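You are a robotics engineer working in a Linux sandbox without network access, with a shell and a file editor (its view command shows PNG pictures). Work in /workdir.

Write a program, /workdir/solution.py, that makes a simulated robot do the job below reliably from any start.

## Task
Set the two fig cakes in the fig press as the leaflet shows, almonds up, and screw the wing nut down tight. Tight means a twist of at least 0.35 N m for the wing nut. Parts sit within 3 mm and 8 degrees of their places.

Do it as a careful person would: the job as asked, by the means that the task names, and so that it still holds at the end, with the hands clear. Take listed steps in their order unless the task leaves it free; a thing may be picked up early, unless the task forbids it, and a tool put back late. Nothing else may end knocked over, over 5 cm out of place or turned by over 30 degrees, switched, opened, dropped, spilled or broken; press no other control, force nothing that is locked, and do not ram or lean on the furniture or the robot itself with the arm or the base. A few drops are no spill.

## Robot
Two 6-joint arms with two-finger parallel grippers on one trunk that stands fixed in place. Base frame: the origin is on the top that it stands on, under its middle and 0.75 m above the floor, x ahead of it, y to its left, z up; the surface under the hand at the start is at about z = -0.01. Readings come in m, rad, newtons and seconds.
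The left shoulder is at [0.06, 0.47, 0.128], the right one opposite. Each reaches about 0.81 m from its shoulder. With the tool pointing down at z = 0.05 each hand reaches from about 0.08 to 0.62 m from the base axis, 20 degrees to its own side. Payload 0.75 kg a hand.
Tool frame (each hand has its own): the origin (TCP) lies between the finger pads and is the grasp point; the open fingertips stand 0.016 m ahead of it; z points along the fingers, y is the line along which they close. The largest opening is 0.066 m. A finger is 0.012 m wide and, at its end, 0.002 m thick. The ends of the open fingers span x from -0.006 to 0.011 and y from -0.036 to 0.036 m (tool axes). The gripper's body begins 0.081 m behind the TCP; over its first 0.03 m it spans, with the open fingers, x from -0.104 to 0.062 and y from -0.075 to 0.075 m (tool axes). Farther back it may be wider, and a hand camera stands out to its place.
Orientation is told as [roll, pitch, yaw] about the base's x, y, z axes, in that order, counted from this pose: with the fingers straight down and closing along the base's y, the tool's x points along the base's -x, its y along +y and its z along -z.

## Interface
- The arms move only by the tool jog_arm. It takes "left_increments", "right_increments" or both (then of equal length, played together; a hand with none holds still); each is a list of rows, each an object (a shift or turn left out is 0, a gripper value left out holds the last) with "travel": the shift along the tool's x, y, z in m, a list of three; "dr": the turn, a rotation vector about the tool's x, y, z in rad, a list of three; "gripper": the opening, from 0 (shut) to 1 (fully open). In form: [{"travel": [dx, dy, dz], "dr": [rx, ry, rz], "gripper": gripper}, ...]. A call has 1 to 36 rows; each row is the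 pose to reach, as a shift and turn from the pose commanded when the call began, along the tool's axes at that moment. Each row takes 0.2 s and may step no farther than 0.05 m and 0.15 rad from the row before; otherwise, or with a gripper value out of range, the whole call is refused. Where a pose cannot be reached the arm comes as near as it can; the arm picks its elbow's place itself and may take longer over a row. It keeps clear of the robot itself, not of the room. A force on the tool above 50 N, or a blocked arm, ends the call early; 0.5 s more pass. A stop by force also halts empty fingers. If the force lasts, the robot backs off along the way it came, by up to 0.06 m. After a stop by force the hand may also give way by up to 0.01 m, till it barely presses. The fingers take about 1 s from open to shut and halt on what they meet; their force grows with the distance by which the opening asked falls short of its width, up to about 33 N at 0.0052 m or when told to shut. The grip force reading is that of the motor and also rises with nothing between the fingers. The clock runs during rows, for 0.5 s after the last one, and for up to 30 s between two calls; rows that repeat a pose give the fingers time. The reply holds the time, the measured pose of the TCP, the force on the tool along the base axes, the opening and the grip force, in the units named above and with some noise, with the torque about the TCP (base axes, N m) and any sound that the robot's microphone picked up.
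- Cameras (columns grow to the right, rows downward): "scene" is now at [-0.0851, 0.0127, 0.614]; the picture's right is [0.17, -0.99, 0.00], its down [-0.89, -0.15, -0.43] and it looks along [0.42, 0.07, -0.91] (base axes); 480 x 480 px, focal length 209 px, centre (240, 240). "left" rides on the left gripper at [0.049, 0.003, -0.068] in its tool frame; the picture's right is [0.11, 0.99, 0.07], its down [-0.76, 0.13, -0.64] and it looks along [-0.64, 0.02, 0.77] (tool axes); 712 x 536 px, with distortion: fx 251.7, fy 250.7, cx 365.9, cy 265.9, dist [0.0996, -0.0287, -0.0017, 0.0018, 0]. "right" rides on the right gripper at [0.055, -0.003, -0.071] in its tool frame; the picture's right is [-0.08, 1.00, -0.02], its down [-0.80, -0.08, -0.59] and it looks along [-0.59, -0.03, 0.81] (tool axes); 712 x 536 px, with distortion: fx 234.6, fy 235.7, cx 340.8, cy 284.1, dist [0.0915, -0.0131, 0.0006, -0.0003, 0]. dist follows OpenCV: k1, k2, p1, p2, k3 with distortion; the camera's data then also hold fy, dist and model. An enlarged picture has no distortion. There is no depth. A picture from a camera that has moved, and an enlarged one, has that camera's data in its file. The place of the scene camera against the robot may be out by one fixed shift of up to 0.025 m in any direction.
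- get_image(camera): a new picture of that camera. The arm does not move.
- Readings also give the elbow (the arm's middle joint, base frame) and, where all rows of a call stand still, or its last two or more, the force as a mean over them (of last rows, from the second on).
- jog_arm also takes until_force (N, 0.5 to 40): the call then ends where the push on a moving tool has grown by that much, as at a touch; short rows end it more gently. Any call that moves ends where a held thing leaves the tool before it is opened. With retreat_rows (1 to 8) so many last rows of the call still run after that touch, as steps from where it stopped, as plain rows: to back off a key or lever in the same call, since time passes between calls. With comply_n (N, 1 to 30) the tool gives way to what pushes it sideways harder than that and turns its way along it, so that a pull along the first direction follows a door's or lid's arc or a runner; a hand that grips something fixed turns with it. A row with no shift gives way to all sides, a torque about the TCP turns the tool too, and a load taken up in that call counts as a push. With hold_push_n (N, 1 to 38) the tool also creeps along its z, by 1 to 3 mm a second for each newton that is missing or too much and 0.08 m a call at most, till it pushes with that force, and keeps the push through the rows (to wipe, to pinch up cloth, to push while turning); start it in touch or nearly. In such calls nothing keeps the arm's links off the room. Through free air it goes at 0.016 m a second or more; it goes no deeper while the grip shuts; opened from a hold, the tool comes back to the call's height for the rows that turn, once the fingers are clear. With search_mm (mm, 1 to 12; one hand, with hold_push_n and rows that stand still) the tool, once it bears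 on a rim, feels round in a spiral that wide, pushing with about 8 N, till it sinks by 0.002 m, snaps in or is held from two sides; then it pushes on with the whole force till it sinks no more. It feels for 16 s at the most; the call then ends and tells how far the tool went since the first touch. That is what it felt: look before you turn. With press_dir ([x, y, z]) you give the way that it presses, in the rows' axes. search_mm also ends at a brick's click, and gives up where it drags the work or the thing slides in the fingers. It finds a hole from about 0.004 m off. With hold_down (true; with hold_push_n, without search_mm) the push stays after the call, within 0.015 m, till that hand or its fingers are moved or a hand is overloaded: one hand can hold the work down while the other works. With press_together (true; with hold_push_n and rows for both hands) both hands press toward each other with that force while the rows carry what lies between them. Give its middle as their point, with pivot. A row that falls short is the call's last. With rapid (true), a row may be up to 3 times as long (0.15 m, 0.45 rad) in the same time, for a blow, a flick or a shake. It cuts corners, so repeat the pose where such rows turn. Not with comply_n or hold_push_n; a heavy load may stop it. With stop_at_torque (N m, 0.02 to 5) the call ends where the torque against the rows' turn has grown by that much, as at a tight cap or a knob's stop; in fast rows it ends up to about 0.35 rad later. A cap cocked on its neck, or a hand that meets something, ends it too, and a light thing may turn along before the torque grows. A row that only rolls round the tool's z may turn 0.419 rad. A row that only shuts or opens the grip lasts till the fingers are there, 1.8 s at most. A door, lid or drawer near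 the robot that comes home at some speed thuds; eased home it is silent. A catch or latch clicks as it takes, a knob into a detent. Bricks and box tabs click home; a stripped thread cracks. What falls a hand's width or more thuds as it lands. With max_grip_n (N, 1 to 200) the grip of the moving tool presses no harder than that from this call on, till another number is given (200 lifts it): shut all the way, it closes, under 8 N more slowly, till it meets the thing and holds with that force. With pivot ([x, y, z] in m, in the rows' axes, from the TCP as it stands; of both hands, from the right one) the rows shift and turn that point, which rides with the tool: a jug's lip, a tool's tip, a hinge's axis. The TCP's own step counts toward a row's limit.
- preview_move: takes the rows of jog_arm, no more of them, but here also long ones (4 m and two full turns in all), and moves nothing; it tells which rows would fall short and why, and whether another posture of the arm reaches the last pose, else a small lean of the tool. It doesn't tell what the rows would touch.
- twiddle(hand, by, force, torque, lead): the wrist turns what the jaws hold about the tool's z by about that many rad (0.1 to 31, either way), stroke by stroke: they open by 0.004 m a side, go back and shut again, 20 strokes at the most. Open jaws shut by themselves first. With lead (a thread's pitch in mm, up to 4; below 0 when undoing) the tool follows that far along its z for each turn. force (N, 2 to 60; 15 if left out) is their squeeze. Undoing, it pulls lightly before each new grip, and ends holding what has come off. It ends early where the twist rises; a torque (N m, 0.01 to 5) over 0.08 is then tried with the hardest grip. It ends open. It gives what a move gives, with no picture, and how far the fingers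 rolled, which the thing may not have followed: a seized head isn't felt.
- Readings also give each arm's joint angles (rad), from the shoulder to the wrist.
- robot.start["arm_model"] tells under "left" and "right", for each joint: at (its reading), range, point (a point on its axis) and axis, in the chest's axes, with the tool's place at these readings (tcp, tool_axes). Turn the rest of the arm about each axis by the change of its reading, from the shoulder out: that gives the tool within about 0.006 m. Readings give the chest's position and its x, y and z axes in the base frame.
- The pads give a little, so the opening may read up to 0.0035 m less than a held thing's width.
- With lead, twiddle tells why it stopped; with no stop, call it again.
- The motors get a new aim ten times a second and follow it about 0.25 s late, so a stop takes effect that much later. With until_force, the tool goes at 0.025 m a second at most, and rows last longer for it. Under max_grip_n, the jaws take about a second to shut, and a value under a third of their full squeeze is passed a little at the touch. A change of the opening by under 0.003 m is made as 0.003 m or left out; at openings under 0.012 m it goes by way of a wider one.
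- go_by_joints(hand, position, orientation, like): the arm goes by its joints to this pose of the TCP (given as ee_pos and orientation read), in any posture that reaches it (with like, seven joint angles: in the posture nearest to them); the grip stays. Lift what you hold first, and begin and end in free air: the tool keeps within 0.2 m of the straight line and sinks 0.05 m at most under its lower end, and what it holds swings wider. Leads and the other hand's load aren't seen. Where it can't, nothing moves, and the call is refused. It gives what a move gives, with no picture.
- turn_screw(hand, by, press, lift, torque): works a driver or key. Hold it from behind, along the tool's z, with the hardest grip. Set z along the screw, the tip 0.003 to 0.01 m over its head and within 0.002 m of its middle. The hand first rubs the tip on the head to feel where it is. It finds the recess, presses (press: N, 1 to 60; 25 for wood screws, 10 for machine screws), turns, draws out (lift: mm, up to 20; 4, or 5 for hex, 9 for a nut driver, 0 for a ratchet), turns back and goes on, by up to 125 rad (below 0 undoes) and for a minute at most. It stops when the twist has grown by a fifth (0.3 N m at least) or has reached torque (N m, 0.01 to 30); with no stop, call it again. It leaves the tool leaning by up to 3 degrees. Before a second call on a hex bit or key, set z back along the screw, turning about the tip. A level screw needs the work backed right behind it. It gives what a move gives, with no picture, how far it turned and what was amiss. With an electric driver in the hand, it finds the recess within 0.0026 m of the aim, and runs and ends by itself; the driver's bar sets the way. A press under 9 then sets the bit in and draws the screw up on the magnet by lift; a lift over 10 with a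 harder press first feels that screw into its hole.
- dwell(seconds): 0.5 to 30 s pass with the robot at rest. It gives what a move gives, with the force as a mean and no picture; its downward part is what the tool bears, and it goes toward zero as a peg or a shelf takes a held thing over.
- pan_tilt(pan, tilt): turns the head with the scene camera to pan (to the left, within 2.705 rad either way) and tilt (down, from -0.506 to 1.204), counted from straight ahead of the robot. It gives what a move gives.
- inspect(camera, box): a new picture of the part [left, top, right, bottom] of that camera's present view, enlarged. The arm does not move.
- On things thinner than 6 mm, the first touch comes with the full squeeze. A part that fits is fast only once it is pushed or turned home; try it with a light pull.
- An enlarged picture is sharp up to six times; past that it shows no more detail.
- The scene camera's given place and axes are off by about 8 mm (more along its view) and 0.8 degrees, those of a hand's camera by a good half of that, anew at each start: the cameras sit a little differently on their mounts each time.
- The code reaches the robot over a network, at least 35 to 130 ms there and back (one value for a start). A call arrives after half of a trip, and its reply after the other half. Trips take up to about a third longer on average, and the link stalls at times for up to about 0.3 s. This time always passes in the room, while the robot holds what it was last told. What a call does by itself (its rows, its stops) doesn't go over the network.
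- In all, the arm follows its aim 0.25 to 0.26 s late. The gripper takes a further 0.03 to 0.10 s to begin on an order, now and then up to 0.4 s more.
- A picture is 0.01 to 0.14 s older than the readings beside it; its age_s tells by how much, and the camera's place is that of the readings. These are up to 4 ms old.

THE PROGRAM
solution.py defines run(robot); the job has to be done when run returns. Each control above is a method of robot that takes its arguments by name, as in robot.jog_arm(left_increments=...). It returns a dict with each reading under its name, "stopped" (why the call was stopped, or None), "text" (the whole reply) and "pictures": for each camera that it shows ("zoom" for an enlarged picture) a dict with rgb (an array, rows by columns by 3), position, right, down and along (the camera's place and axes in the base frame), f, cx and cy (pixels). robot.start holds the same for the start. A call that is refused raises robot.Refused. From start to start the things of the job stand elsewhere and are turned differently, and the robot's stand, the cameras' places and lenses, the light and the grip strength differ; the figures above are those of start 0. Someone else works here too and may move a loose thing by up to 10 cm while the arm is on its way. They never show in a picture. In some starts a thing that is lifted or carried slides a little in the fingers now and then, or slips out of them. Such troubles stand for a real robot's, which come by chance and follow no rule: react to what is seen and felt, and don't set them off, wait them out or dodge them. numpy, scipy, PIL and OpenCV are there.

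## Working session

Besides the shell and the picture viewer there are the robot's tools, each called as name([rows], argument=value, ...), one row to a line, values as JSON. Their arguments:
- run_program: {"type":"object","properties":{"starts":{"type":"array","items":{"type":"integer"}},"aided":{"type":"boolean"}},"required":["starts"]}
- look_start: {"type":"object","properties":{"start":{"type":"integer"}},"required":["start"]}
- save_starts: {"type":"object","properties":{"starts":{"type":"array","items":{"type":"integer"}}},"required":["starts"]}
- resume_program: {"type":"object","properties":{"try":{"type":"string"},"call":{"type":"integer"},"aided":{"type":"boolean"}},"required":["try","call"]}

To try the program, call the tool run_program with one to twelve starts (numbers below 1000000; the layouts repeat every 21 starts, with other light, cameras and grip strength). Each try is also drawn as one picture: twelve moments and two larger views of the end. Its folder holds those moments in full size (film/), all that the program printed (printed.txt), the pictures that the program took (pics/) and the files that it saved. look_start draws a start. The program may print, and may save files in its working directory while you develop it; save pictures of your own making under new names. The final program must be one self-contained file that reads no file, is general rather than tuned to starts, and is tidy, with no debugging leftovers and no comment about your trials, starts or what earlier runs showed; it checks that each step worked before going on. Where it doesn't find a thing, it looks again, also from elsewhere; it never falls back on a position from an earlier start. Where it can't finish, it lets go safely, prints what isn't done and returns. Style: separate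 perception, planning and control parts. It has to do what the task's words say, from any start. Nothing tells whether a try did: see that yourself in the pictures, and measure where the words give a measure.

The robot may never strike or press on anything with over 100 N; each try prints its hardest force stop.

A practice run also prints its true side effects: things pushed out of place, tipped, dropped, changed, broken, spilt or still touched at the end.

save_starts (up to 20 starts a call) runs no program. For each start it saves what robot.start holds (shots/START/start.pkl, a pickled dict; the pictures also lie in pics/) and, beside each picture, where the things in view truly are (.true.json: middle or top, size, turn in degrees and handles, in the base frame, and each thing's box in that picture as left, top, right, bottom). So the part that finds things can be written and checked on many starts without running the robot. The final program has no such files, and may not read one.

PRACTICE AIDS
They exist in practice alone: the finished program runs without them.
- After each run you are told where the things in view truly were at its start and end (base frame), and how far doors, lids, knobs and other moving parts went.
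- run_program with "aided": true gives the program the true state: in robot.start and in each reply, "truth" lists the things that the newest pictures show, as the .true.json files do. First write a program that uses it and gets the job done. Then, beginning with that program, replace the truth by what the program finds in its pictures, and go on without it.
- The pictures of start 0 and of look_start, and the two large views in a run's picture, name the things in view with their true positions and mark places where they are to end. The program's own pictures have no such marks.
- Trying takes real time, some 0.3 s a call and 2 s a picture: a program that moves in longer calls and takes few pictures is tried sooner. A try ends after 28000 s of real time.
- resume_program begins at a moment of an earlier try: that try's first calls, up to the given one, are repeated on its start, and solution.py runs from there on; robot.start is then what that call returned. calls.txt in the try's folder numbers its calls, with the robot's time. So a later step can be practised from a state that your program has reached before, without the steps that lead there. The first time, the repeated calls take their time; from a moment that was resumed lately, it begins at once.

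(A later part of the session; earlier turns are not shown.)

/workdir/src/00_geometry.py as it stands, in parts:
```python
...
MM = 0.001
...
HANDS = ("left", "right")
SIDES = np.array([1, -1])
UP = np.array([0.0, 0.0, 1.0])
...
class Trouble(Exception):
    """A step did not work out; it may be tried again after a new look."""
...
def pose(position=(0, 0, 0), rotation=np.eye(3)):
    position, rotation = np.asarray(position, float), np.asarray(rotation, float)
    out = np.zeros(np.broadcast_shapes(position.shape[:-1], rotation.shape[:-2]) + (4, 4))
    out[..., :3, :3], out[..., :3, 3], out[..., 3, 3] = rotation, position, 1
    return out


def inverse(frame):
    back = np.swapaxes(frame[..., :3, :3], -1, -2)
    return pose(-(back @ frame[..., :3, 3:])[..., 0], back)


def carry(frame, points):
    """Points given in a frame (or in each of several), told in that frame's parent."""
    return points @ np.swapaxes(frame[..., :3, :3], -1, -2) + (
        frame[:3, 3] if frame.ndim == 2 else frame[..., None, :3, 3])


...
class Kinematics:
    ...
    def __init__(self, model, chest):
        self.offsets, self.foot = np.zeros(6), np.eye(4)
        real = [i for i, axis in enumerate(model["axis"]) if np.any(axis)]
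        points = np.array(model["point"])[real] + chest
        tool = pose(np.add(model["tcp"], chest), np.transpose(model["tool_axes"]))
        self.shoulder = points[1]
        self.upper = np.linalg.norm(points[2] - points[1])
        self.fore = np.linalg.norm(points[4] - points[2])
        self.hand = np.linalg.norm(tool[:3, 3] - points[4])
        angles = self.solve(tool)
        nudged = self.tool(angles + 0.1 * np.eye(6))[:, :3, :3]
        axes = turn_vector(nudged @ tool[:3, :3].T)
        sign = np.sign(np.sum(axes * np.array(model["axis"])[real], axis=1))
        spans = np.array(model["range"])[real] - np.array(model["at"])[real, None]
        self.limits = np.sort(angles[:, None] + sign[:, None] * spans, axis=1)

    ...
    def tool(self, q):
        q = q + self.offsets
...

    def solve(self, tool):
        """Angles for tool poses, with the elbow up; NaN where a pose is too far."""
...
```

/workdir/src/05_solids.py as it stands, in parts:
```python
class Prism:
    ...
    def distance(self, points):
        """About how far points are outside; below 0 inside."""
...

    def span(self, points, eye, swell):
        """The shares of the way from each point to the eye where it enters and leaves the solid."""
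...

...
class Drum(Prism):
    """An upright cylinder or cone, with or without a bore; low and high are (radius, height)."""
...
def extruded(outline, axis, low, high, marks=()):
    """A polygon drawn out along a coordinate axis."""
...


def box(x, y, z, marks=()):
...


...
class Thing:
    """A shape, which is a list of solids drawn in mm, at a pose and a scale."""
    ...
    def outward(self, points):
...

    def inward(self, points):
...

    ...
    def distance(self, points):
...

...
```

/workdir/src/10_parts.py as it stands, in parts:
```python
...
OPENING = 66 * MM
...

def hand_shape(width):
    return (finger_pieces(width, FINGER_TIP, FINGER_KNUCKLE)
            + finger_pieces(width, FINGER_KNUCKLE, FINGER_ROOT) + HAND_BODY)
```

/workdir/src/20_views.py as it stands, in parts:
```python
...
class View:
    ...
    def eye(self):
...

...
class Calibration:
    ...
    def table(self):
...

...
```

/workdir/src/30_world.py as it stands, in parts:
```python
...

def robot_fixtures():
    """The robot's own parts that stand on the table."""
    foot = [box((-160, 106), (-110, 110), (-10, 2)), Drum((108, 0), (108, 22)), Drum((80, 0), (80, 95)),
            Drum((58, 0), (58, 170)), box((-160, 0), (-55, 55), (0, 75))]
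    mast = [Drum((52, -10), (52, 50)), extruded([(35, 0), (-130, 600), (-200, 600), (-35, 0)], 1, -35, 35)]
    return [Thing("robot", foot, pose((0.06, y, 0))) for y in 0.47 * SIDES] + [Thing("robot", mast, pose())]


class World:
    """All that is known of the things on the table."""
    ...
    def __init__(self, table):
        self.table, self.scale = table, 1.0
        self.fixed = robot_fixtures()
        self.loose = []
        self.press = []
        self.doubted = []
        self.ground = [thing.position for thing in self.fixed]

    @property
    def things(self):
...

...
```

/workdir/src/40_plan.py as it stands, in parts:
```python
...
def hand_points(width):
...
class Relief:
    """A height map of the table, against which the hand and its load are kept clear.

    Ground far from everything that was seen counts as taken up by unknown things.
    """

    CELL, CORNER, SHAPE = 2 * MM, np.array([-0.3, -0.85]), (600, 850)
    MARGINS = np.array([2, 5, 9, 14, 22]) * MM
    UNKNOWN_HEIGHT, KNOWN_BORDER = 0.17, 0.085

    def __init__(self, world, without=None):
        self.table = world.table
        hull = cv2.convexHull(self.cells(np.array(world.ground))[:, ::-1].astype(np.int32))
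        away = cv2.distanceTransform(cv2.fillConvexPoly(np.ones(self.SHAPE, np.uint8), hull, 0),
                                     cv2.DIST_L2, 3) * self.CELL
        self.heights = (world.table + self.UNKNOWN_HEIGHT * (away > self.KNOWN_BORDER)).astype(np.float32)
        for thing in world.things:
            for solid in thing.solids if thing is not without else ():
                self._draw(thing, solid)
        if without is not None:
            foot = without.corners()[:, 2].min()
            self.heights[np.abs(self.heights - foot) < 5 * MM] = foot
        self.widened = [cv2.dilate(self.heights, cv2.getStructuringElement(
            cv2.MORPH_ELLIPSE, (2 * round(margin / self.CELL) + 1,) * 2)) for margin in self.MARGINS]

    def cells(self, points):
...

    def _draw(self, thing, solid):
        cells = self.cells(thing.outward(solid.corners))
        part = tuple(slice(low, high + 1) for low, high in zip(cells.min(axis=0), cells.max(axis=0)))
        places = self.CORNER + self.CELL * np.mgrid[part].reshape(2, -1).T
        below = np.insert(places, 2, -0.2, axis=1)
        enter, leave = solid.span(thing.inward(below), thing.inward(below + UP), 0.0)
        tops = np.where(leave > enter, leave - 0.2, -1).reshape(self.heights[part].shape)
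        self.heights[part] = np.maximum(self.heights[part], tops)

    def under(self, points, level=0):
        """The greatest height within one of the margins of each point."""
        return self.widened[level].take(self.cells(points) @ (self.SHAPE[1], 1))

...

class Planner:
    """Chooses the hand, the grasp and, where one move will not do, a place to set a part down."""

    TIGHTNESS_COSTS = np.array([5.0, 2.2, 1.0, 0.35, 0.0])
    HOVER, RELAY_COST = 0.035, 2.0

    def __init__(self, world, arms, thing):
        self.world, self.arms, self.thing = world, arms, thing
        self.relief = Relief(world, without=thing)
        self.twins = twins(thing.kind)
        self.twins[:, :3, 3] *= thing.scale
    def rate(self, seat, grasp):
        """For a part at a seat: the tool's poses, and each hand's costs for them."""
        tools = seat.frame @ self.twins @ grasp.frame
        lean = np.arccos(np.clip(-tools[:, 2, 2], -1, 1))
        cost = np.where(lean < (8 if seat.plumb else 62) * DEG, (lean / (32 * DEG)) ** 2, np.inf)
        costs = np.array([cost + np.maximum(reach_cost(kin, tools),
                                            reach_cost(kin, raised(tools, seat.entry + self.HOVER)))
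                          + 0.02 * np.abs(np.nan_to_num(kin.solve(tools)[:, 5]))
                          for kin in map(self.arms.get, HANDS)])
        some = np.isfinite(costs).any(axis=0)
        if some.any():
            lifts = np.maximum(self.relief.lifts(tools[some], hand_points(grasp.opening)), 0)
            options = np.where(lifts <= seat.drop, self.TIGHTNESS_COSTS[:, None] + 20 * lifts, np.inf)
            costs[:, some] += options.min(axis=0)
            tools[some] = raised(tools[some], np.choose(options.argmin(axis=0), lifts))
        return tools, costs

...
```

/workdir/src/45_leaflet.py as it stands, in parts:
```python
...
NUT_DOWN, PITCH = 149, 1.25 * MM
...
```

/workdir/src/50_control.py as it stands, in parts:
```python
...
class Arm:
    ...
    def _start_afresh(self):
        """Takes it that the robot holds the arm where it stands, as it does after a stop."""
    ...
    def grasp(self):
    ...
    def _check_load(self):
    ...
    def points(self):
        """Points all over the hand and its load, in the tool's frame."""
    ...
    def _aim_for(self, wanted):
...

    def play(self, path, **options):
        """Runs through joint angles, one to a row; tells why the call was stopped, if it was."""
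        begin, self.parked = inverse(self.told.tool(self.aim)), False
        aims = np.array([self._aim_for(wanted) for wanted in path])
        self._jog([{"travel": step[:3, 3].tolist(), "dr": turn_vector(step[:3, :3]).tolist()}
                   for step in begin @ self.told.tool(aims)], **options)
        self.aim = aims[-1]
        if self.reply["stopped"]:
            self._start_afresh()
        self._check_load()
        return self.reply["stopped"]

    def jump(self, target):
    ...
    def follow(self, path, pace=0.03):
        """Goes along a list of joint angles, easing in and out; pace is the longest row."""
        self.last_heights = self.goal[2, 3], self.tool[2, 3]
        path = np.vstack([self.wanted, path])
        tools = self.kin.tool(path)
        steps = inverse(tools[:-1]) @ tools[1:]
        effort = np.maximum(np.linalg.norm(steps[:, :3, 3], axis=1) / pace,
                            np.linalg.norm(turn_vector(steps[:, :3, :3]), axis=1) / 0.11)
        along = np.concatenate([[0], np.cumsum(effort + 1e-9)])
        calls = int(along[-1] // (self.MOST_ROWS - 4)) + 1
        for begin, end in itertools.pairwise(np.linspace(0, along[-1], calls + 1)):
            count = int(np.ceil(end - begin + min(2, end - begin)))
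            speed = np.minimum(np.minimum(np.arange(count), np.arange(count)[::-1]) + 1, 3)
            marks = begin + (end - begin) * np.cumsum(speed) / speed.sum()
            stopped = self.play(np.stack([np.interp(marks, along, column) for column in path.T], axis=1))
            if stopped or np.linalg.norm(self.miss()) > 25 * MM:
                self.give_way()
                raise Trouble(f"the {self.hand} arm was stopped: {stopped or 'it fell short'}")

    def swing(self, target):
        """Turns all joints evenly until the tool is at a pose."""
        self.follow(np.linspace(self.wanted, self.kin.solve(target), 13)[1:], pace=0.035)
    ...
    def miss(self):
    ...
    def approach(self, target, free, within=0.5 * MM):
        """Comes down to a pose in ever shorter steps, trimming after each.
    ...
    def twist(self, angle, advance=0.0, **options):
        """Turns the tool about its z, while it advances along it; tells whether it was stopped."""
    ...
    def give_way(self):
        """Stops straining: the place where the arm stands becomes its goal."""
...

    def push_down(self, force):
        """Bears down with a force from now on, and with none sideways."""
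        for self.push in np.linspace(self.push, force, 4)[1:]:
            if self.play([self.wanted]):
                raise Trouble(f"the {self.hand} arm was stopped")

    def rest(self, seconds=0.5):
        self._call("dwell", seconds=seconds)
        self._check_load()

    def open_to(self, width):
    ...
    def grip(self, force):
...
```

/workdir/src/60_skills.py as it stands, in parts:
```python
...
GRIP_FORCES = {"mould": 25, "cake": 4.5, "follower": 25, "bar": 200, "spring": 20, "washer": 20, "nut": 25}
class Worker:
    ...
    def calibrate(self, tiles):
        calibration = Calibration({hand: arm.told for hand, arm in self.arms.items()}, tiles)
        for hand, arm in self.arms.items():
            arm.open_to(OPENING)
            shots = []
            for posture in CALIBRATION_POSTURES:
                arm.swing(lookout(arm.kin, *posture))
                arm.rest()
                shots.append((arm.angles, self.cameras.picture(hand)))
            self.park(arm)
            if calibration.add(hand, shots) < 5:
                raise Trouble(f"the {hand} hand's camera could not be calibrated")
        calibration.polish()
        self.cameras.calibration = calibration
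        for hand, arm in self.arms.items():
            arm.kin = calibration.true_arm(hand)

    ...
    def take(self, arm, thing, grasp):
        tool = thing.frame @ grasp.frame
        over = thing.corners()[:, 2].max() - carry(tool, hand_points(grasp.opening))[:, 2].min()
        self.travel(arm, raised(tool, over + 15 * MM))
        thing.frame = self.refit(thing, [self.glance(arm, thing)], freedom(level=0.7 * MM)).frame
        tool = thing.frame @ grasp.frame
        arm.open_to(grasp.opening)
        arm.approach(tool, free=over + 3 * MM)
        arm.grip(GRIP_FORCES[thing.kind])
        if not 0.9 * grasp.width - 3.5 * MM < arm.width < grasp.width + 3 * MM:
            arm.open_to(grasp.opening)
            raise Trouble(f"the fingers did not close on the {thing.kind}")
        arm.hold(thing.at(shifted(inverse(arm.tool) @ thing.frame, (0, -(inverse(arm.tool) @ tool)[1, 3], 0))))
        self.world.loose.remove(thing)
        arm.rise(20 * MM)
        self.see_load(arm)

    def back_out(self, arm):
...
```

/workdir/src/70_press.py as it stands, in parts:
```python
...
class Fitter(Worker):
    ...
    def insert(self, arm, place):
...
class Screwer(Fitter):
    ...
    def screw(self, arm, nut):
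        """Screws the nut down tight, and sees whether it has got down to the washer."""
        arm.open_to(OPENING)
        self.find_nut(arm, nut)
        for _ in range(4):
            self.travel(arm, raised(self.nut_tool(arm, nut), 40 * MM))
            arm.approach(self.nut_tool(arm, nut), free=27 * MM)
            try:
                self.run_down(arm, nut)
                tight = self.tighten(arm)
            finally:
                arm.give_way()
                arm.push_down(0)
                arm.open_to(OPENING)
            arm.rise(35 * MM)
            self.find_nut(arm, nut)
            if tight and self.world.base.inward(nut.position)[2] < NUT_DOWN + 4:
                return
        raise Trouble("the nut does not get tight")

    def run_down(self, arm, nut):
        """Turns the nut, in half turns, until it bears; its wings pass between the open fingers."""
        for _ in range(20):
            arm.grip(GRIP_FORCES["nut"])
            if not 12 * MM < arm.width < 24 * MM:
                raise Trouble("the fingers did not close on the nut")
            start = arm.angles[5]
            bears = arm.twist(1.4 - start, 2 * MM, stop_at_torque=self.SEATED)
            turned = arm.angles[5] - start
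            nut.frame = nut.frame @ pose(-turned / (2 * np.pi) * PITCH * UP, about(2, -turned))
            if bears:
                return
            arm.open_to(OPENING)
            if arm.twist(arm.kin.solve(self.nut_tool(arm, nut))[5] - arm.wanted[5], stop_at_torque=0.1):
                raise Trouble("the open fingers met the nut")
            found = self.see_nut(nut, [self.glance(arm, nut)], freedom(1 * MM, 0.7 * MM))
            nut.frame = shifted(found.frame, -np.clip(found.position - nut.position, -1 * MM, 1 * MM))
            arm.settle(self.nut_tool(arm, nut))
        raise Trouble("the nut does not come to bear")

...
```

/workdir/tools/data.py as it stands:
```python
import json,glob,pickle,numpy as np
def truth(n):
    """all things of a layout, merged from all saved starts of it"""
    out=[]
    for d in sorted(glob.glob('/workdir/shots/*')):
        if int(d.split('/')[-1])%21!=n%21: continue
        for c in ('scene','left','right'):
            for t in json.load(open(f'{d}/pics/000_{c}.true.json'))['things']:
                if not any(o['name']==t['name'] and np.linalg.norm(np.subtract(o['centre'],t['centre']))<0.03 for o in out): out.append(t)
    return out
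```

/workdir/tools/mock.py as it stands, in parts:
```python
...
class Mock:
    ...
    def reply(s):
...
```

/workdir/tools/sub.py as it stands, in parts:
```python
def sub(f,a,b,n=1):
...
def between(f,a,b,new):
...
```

```bash
cd /workdir && python3 - <<'E'
exec(open('tools/sub.py').read())
sub('src/30_world.py','''def robot_fixtures():
    """The robot's own parts that stand on the table."""
    foot = [box((-160, 106), (-110, 110), (-10, 2)), Drum((108, 0), (108, 22)), Drum((80, 0), (80, 95)),
            Drum((58, 0), (58, 170)), box((-160, 0), (-55, 55), (0, 75))]
    mast = [Drum((52, -10), (52, 50)), extruded([(35, 0), (-130, 600), (-200, 600), (-35, 0)], 1, -35, 35)]
    return [Thing("robot", foot, pose((0.06, y, 0))) for y in 0.47 * SIDES] + [Thing("robot", mast, pose())]


''','')
sub('src/30_world.py','self.fixed = robot_fixtures()','self.fixed = list(ROBOT_BODY)')
sub('src/30_world.py','''        self.doubted = []
''','''        self.doubted = []
        self.failed_grips = []
''')
sub('src/10_parts.py','''

def hand_shape(width):''','''ARM_FOOT = [box((-160, 106), (-110, 110), (-10, -4)), Drum((108, 0), (108, 76)), Drum((80, 0), (80, 95)),
            Drum((58, 0), (58, 170)), box((-160, 0), (-55, 55), (0, 75))]
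MAST = [Drum((52, -10), (52, 50)), extruded([(35, 0), (-130, 600), (-200, 600), (-35, 0)], 1, -35, 35)]
ROBOT_BODY = [Thing("robot", ARM_FOOT, pose((0.06, y, 0))) for y in 0.47 * SIDES] + [Thing("robot", MAST, pose())]


def hand_shape(width):''')
sub('src/00_geometry.py','''        self.offsets, self.foot = np.zeros(6), np.eye(4)
''','''        self.offsets, self.foot, self.flawless = np.zeros(6), np.eye(4), self
''')
sub('src/40_plan.py','''        self.widened = [cv2.dilate(self.heights, cv2.getStructuringElement(
            cv2.MORPH_ELLIPSE, (2 * round(margin / self.CELL) + 1,) * 2)) for margin in self.MARGINS]
''','''        self.widened = [self._widen(margin) for margin in self.MARGINS]
        for part in ROBOT_BODY:
            self._draw(replace(part, scale=self.BODY_SWELL))
        self.widened.append(self._widen(self.MARGINS[-1]))

    def _widen(self, margin):
        size = 2 * round(margin / self.CELL) + 1
        return cv2.dilate(self.heights, cv2.getStructuringElement(cv2.MORPH_ELLIPSE, (size, size)))
''')
sub('src/40_plan.py','''            for solid in thing.solids if thing is not without else ():
                self._draw(thing, solid)
''','''            if thing is not without:
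                self._draw(thing)
''')
between('src/40_plan.py','    def _draw(self, thing, solid):','    def under(','''    def _draw(self, thing):
        for solid in thing.solids:
            cells = self.cells(thing.outward(solid.corners))
            part = tuple(slice(low, high + 1) for low, high in zip(cells.min(axis=0), cells.max(axis=0)))
            places = self.CORNER + self.CELL * np.mgrid[part].reshape(2, -1).T
            below = np.insert(places, 2, -0.2, axis=1)
            enter, leave = solid.span(thing.inward(below), thing.inward(below + UP), 0.0)
            tops = np.where(leave > enter, leave - 0.2, -1).reshape(self.heights[part].shape)
            self.heights[part] = np.maximum(self.heights[part], tops)

''')
sub('src/40_plan.py','''    Ground far from everything that was seen counts as taken up by unknown things.
''','''    Ground far from everything that was seen counts as taken up by unknown things. The map is kept
    widened by several margins; in the last, which is for travel, the robot's body is swollen too.
''')
sub('src/40_plan.py','UNKNOWN_HEIGHT, KNOWN_BORDER = 0.17, 0.085','UNKNOWN_HEIGHT, KNOWN_BORDER, BODY_SWELL = 0.17, 0.085, 1.15')
sub('src/40_plan.py','''

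class Planner:''','''

def body_cost(kin, tools, points):
    """Grows as the robot, by its own readings, takes the hand to come too near its body."""
    cost = np.zeros(len(tools))
    for part in ROBOT_BODY:
        if np.linalg.norm(tools[:, :3, 3] - part.position, axis=1).min() < 0.24:
            spots = carry(kin.flawless.tool(np.nan_to_num(kin.solve(tools))), points)
            cost += (np.maximum(16 * MM - part.distance(spots).min(axis=1), 0) / (3 * MM)) ** 2
    return cost


class Planner:''')
sub('src/40_plan.py','''        costs = np.array([cost + np.maximum(''','''        for failed in self.world.failed_grips:
            cost += 3 * (np.linalg.norm((tools - failed)[:, :3] * (0.03, 0.03, 0.03, 1), axis=(1, 2)) < 0.016)
        costs = np.array([cost + np.maximum(''')
sub('src/40_plan.py','''            lifts = np.maximum(self.relief.lifts(tools[some], hand_points(grasp.opening)), 0)
''','''            points = hand_points(grasp.opening)
            lifts = np.maximum(self.relief.lifts(tools[some], points), 0)
''')
sub('src/40_plan.py','''            costs[:, some] += options.min(axis=0)
''','''            costs[:, some] += options.min(axis=0) + [body_cost(self.arms[hand], tools[some], points[::5])
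                                                     for hand in HANDS]
''')
sub('src/50_control.py','''    def play(self, path, **options):
        """Runs through joint angles, one to a row; tells why the call was stopped, if it was."""
        begin, self.parked = inverse(self.told.tool(self.aim)), False
        aims = np.array([self._aim_for(wanted) for wanted in path])
''','''    def play(self, path, push=None, **options):
        """Runs through joint angles, one to a row; tells why the call was stopped, if it was.

        From the first rows on, and until another is given, the tool bears down with the force `push`.
        """
        begin, self.parked, aims = inverse(self.told.tool(self.aim)), False, []
        for wanted in path:
            self.push += 0 if push is None else np.clip(push - self.push, -7, 7)
            aims.append(self._aim_for(wanted))
''')
sub('src/50_control.py','''begin @ self.told.tool(aims)], **options)
        self.aim = aims[-1]
        if self.reply["stopped"]:
            self._start_afresh()
        self._check_load()
        return self.reply["stopped"]
''','''begin @ self.told.tool(np.array(aims))], **options)
        self.aim = aims[-1]
        stopped = "a pose was out of reach" if "out of reach" in self.reply["text"] else self.reply["stopped"]
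        if stopped:
            self._start_afresh()
        self._check_load()
        return stopped
''')
sub('src/50_control.py','''                self.give_way()
                raise Trouble(f"the {self.hand} arm was stopped: {stopped or 'it fell short'}")
''','''                self.give_way()
                if np.linalg.norm(self.miss()) > 20 * MM:
                    self._start_afresh()
                raise Trouble(f"the {self.hand} arm was stopped: {stopped or 'it fell short'}")
''')
between('src/50_control.py','    def push_down(','    def rest(','''    def push_down(self, force):
        """Bears down with a force from now on, and with none sideways."""
        if self.play([self.wanted] * 4, push=force):
            raise Trouble(f"the {self.hand} arm was stopped")

''')
sub('src/70_press.py','''            start = arm.angles[5]
            bears = arm.twist(1.4 - start, 2 * MM, stop_at_torque=self.SEATED)
''','''            start = arm.angles[5]
            arm.push_down(self.PUSH / 2)
            bears = arm.twist(1.4 - start, PITCH / 2, stop_at_torque=self.SEATED)
''')
sub('src/70_press.py','''                return
            arm.open_to(OPENING)
''','''                return
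            arm.push_down(0)
            arm.open_to(OPENING)
''')
sub('src/60_skills.py','''        arm.open_to(grasp.opening)
        arm.approach(tool, free=over + 3 * MM)
        arm.grip(GRIP_FORCES[thing.kind])
        if not 0.9 * grasp.width - 3.5 * MM < arm.width < grasp.width + 3 * MM:
            arm.open_to(grasp.opening)
            raise Trouble(f"the fingers did not close on the {thing.kind}")
''','''        arm.open_to(grasp.opening)
        try:
            arm.approach(tool, free=over + 3 * MM)
            arm.grip(GRIP_FORCES[thing.kind])
            if not 0.9 * grasp.width - 3.5 * MM < arm.width < grasp.width + 3 * MM:
                arm.open_to(grasp.opening)
                raise Trouble(f"the fingers did not close on the {thing.kind}")
        except Trouble:
            self.world.failed_grips.append(tool)
            raise
''')
E
grep -n "robot_fixtures\|_draw(" src/*.py tools/*.py; sed -n 60,85p src/10_parts.py; ./build.sh exp/debug.py; python3 tools/lint.py; cat tools/mock.py
```

```text
src/40_plan.py:44:                self._draw(thing)
src/40_plan.py:50:            self._draw(replace(part, scale=self.BODY_SWELL))
src/40_plan.py:61:    def _draw(self, thing):

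def finger_pieces(width, first, second):
    """Both fingers between two cuts, each given as x from, x to, inner y, outer y and z."""
    def cut(side, x0, x1, inner, outer, z):
        return [(x, side * (width / MM / 2 + y), z)
                for x, y in ((x0, inner), (x1, inner), (x1, outer), (x0, outer))]

    return [Prism(cut(side, *first), cut(side, *second)) for side in SIDES]


OPENING = 66 * MM
FINGER_TIP, FINGER_KNUCKLE, FINGER_ROOT = (
    (-1.3, 8.7, 0, 0.2, 16), (-18.2, 17.6, 4.6, 23.6, -31), (-30, 33, 7.8, 25.5, -64))
HAND_BODY = [box((-36, 20), (-74, 74), (-100, -64)), box((-108, -36), (-25, 25), (-135, -81)),
             Drum((42, -230), (42, -100))]
HAND_CAMERA = box((40, 64), (-12, 12), (-95, -64))
ARM_FOOT = [box((-160, 106), (-110, 110), (-10, -4)), Drum((108, 0), (108, 76)), Drum((80, 0), (80, 95)),
            Drum((58, 0), (58, 170)), box((-160, 0), (-55, 55), (0, 75))]
MAST = [Drum((52, -10), (52, 50)), extruded([(35, 0), (-130, 600), (-200, 600), (-35, 0)], 1, -35, 35)]
ROBOT_BODY = [Thing("robot", ARM_FOOT, pose((0.06, y, 0))) for y in 0.47 * SIDES] + [Thing("robot", MAST, pose())]


def hand_shape(width):
    return (finger_pieces(width, FINGER_TIP, FINGER_KNUCKLE)
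            + finger_pieces(width, FINGER_KNUCKLE, FINGER_ROOT) + HAND_BODY)

lines 2286 long []
"""dry run of planning and control: ideal robot, no pictures"""
import sys; sys.path[:0]=['/workdir/tools']
exec(open('/workdir/tools/load.py').read())
import data
N={'press base':'base','steel mould':'mould','fig cake':'cake','wooden follower':'follower','press bar':'bar','press spring':'spring','brass washer':'washer','wing nut':'nut'}
def world_of(n):
    TT=data.truth(n); b=[t for t in TT if t['name']=='press base'][0]; w=World(b['foot_top_z'][0]); w.scale=b['size'][0]/.25
    for t in TT:
        k=N.get(t['name'],t['name']); F=pose(t['centre'][:2]+[t['foot_top_z'][0]],about(2,t['yaw']*DEG))
        if k not in SHAPES: continue
        th=Thing(k,SHAPES[k],F,w.scale)
        if k=='leaflet': th.scale=t['size'][0]/.42; th.frame=F@pose((0,-t['size'][1]/2,0))
        else: w.ground+=list(th.corners())
        if k=='fig board': th.scale=t['size'][0]/.17
        (w.press if k=='base' else w.loose if k in HOLDS else w.fixed).append(th)
    return w
class Mock:
    class Refused(Exception): pass
    def __init__(s,n):
        s.start=pickle.load(open(f'/workdir/shots/{n}/start.pkl','rb')); s.state={k:v for k,v in s.start.items() if k!='pictures'}; s.state['stopped']=None; s.calls=s.pics=0; s.turned=0
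        s.cmd={h:pose(s.start[h+'_ee_pos'],Rotation.from_euler('xyz',s.start[h+'_orientation']).as_matrix()@TOOL_DOWN) for h in HANDS}
    def reply(s):
        s.calls+=1
        for h in HANDS:
            a=s.job.arms[h]; T=a.told.tool(a.wanted)
            s.state[h+'_ee_pos']=T[:3,3]; s.state[h+'_orientation']=Rotation.from_matrix(T[:3,:3]@TOOL_DOWN).as_euler('xyz')
        return dict(s.state)
    def jog_arm(s,**k):
        for h in HANDS:
            rows=k.get(h+'_increments'); prev=np.eye(4)
            if not rows: continue
            assert len(rows)<=36
            for r in rows:
                T=pose(r.get('travel',(0,0,0)),turn(r.get('dr',(0,0,0)))); d=inverse(prev)@T; prev=T; v=turn_vector(d[:3,:3])
                if np.linalg.norm(d[:3,3])>0.05 or np.linalg.norm(v)>0.15: raise s.Refused('step %s %s'%(d[:3,3]/MM,v/DEG))
                if 'gripper' in r:
                    w=r['gripper']*OPENING
                    s.state[h+'_grip_width']=w if w>0 else s.meets
        if k.get('stop_at_torque',0)>0.12:
            s.turned+=1
            if s.turned>11:
                for h in HANDS: s.state[h+'_wrist_torque']=[0,0,1.1]
                return dict(s.reply(),stopped='torque')
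        return s.reply()
    def go_by_joints(s,**k): return s.reply()
    def dwell(s,**k): return s.reply()
    def get_image(s,camera): s.pics+=1; return dict(s.reply(),pictures=s.start['pictures'])
def dry(n,extra=None):
    r=Mock(n); job=r.job=Job(r); G=globals(); out=[]; t0=time.process_time()
    G['fit']=lambda thing,*a,**k: replace(thing,quality=0.7)
    def prepare():
        for a in job.arms.values(): job.park(a)
        job.world=world_of(n); c=job.cameras.calibration=Calibration({h:a.told for h,a in job.arms.items()},[job.cameras.picture('scene')])
        for h in HANDS: c.told_mounts[h]=c.mounts[h]=inverse(r.cmd[h])@job.cameras.picture(h).told
    job.prepare=prepare
    def close_up(arm,*a): r.pics+=1; arm.rest(); return job.cameras.on_hand(arm.hand)
    job.cameras.close_up=close_up; job.recover=job.withdraw; G['with_almonds']=lambda c,v: c
    take=job.take
    def take1(arm,thing,grasp): r.meets=grasp.width; out.append('%s:%s%.0f'%(thing.kind[:3],arm.hand[0],np.degrees(np.arccos(-grasp.frame[2,2])))); take(arm,thing,grasp)
    job.take=take1
    if extra: extra(job)
    try: job.work()
    except SystemError: pass
    print(n,*out,'calls',r.calls,'pics',r.pics,'cpu %.0f'%(time.process_time()-t0),flush=True)
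if __name__=='__main__':
    for n in map(int,sys.argv[1:]):
        try: dry(n)
        except Exception: print(n,traceback.format_exc(-3))
```

```bash
cd /workdir && ls shots | tr '\n' ' '; sed -i "s/s.state\['stopped'\]=None;/s.state['stopped']=None; s.state['text']='';/" tools/mock.py; (OMP_NUM_THREADS=1 python3 tools/mock.py 13 0 1 2 3 4 5 6 7 8 > /tmp/m1.txt 2>&1 &  OMP_NUM_THREADS=1 python3 tools/mock.py 9 10 11 12 14 15 16 17 18 19 > /tmp/m2.txt 2>&1; wait); cat /tmp/m1.txt /tmp/m2.txt
```

```text
0 1 10 1050 1051 1052 1053 1054 11 12 13 14 15 16 17 18 19 2 21 22 23 24 25 26 27 28 29 3 30 4 42 43 44 45 46 5 6 7 8 9 13 mou:r10 mou:l10 cak:l10 cak:l10 fol:r10 fol:l30 bar:r0 bar:l0 spr:l10 was:l20 nut:r0 nut:l0 calls 810 pics 119 cpu 33
0 mou:l10 mou:l10 cak:l10 cak:l10 fol:r20 fol:l20 bar:r10 bar:l0 spr:l0 was:l10 nut:r0 nut:l0 calls 800 pics 119 cpu 32
1 mou:r10 mou:l20 cak:r20 cak:l30 fol:l30 fol:l30 bar:r0 bar:l0 spr:l0 was:l0 nut:l0 calls 763 pics 114 cpu 28
2 mou:r10 mou:l10 cak:l10 cak:l10 fol:r10 fol:l0 bar:r0 bar:l0 spr:l10 was:l20 nut:r0 nut:l0 calls 797 pics 119 cpu 30
3 mou:l10 mou:l10 cak:r10 cak:l20 fol:r10 fol:r0 fol:l10 bar:r20 spr:l0 was:l0 nut:l0 calls 761 pics 114 cpu 26
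4 mou:r10 mou:l10 cak:r10 cak:r0 cak:l10 fol:r10 fol:l10 bar:r20 spr:l0 was:l0 nut:l0 calls 755 pics 114 cpu 29
5 mou:l0 mou:l10 cak:l10 cak:l10 fol:r10 fol:l20 bar:r10 spr:r10 was:r10 nut:r30 nut:l0 calls 760 pics 114 cpu 25
6 mou:l10 mou:l10 cak:l0 cak:l10 fol:r10 fol:r0 fol:l10 bar:r30 spr:l10 was:l20 nut:r0 nut:l0 calls 799 pics 119 cpu 29
7 mou:l10 mou:l10 cak:r10 cak:l20 fol:r10 fol:l20 bar:r20 spr:l0 was:l0 nut:l0 calls 718 pics 109 cpu 21
8 mou:r10 mou:l10 cak:r10 cak:l20 fol:r0 fol:l10 bar:r20 spr:l0 was:l0 nut:l0 calls 713 pics 109 cpu 21
9 mou:l10 mou:l10 cak:r10 cak:r0 cak:l10 fol:r10 fol:r0 fol:l10 bar:r30 spr:l10 was:l0 nut:l0 calls 800 pics 119 cpu 32
10 mou:l0 mou:l10 cak:l10 cak:l10 fol:r10 fol:l10 bar:r10 spr:r10 was:r10 nut:r10 nut:l0 calls 765 pics 114 cpu 24
11 mou:l0 mou:l10 cak:r10 cak:r10 fol:r0 fol:r0 fol:l0 bar:r10 spr:l10 was:l10 nut:l0 calls 754 pics 114 cpu 25
12 mou:l10 mou:l10 cak:l10 cak:l10 fol:r10 fol:r0 fol:l0 bar:r20 spr:r20 was:r20 nut:r0 nut:l0 calls 804 pics 119 cpu 28
14 mou:r10 mou:l10 cak:l10 cak:l10 fol:r10 fol:l0 bar:r30 spr:l0 was:l20 nut:r0 nut:l0 calls 759 pics 114 cpu 29
15 mou:r10 mou:l10 cak:l10 cak:l10 fol:r10 fol:l10 bar:r20 spr:r20 was:r20 nut:r0 nut:l0 calls 763 pics 114 cpu 22
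16 mou:r10 mou:l10 cak:r10 cak:l20 fol:r10 fol:l10 bar:r30 spr:l0 was:l0 nut:l0 calls 723 pics 109 cpu 22
17 mou:l10 mou:l10 cak:l0 cak:l10 fol:r10 fol:l10 bar:l20 spr:r20 was:r10 nut:r0 nut:l0 calls 756 pics 114 cpu 24
18 mou:r20 mou:l10 cak:l0 cak:r10 cak:l10 fol:r0 fol:r0 bar:r10 spr:r10 was:r10 nut:r0 calls 749 pics 114 cpu 30
19 mou:r10 mou:r0 mou:l10 cak:l10 cak:l10 fol:l10 fol:r10 fol:l10 bar:r20 spr:r20 was:r20 nut:r0 nut:l0 calls 840 pics 124 cpu 33
```

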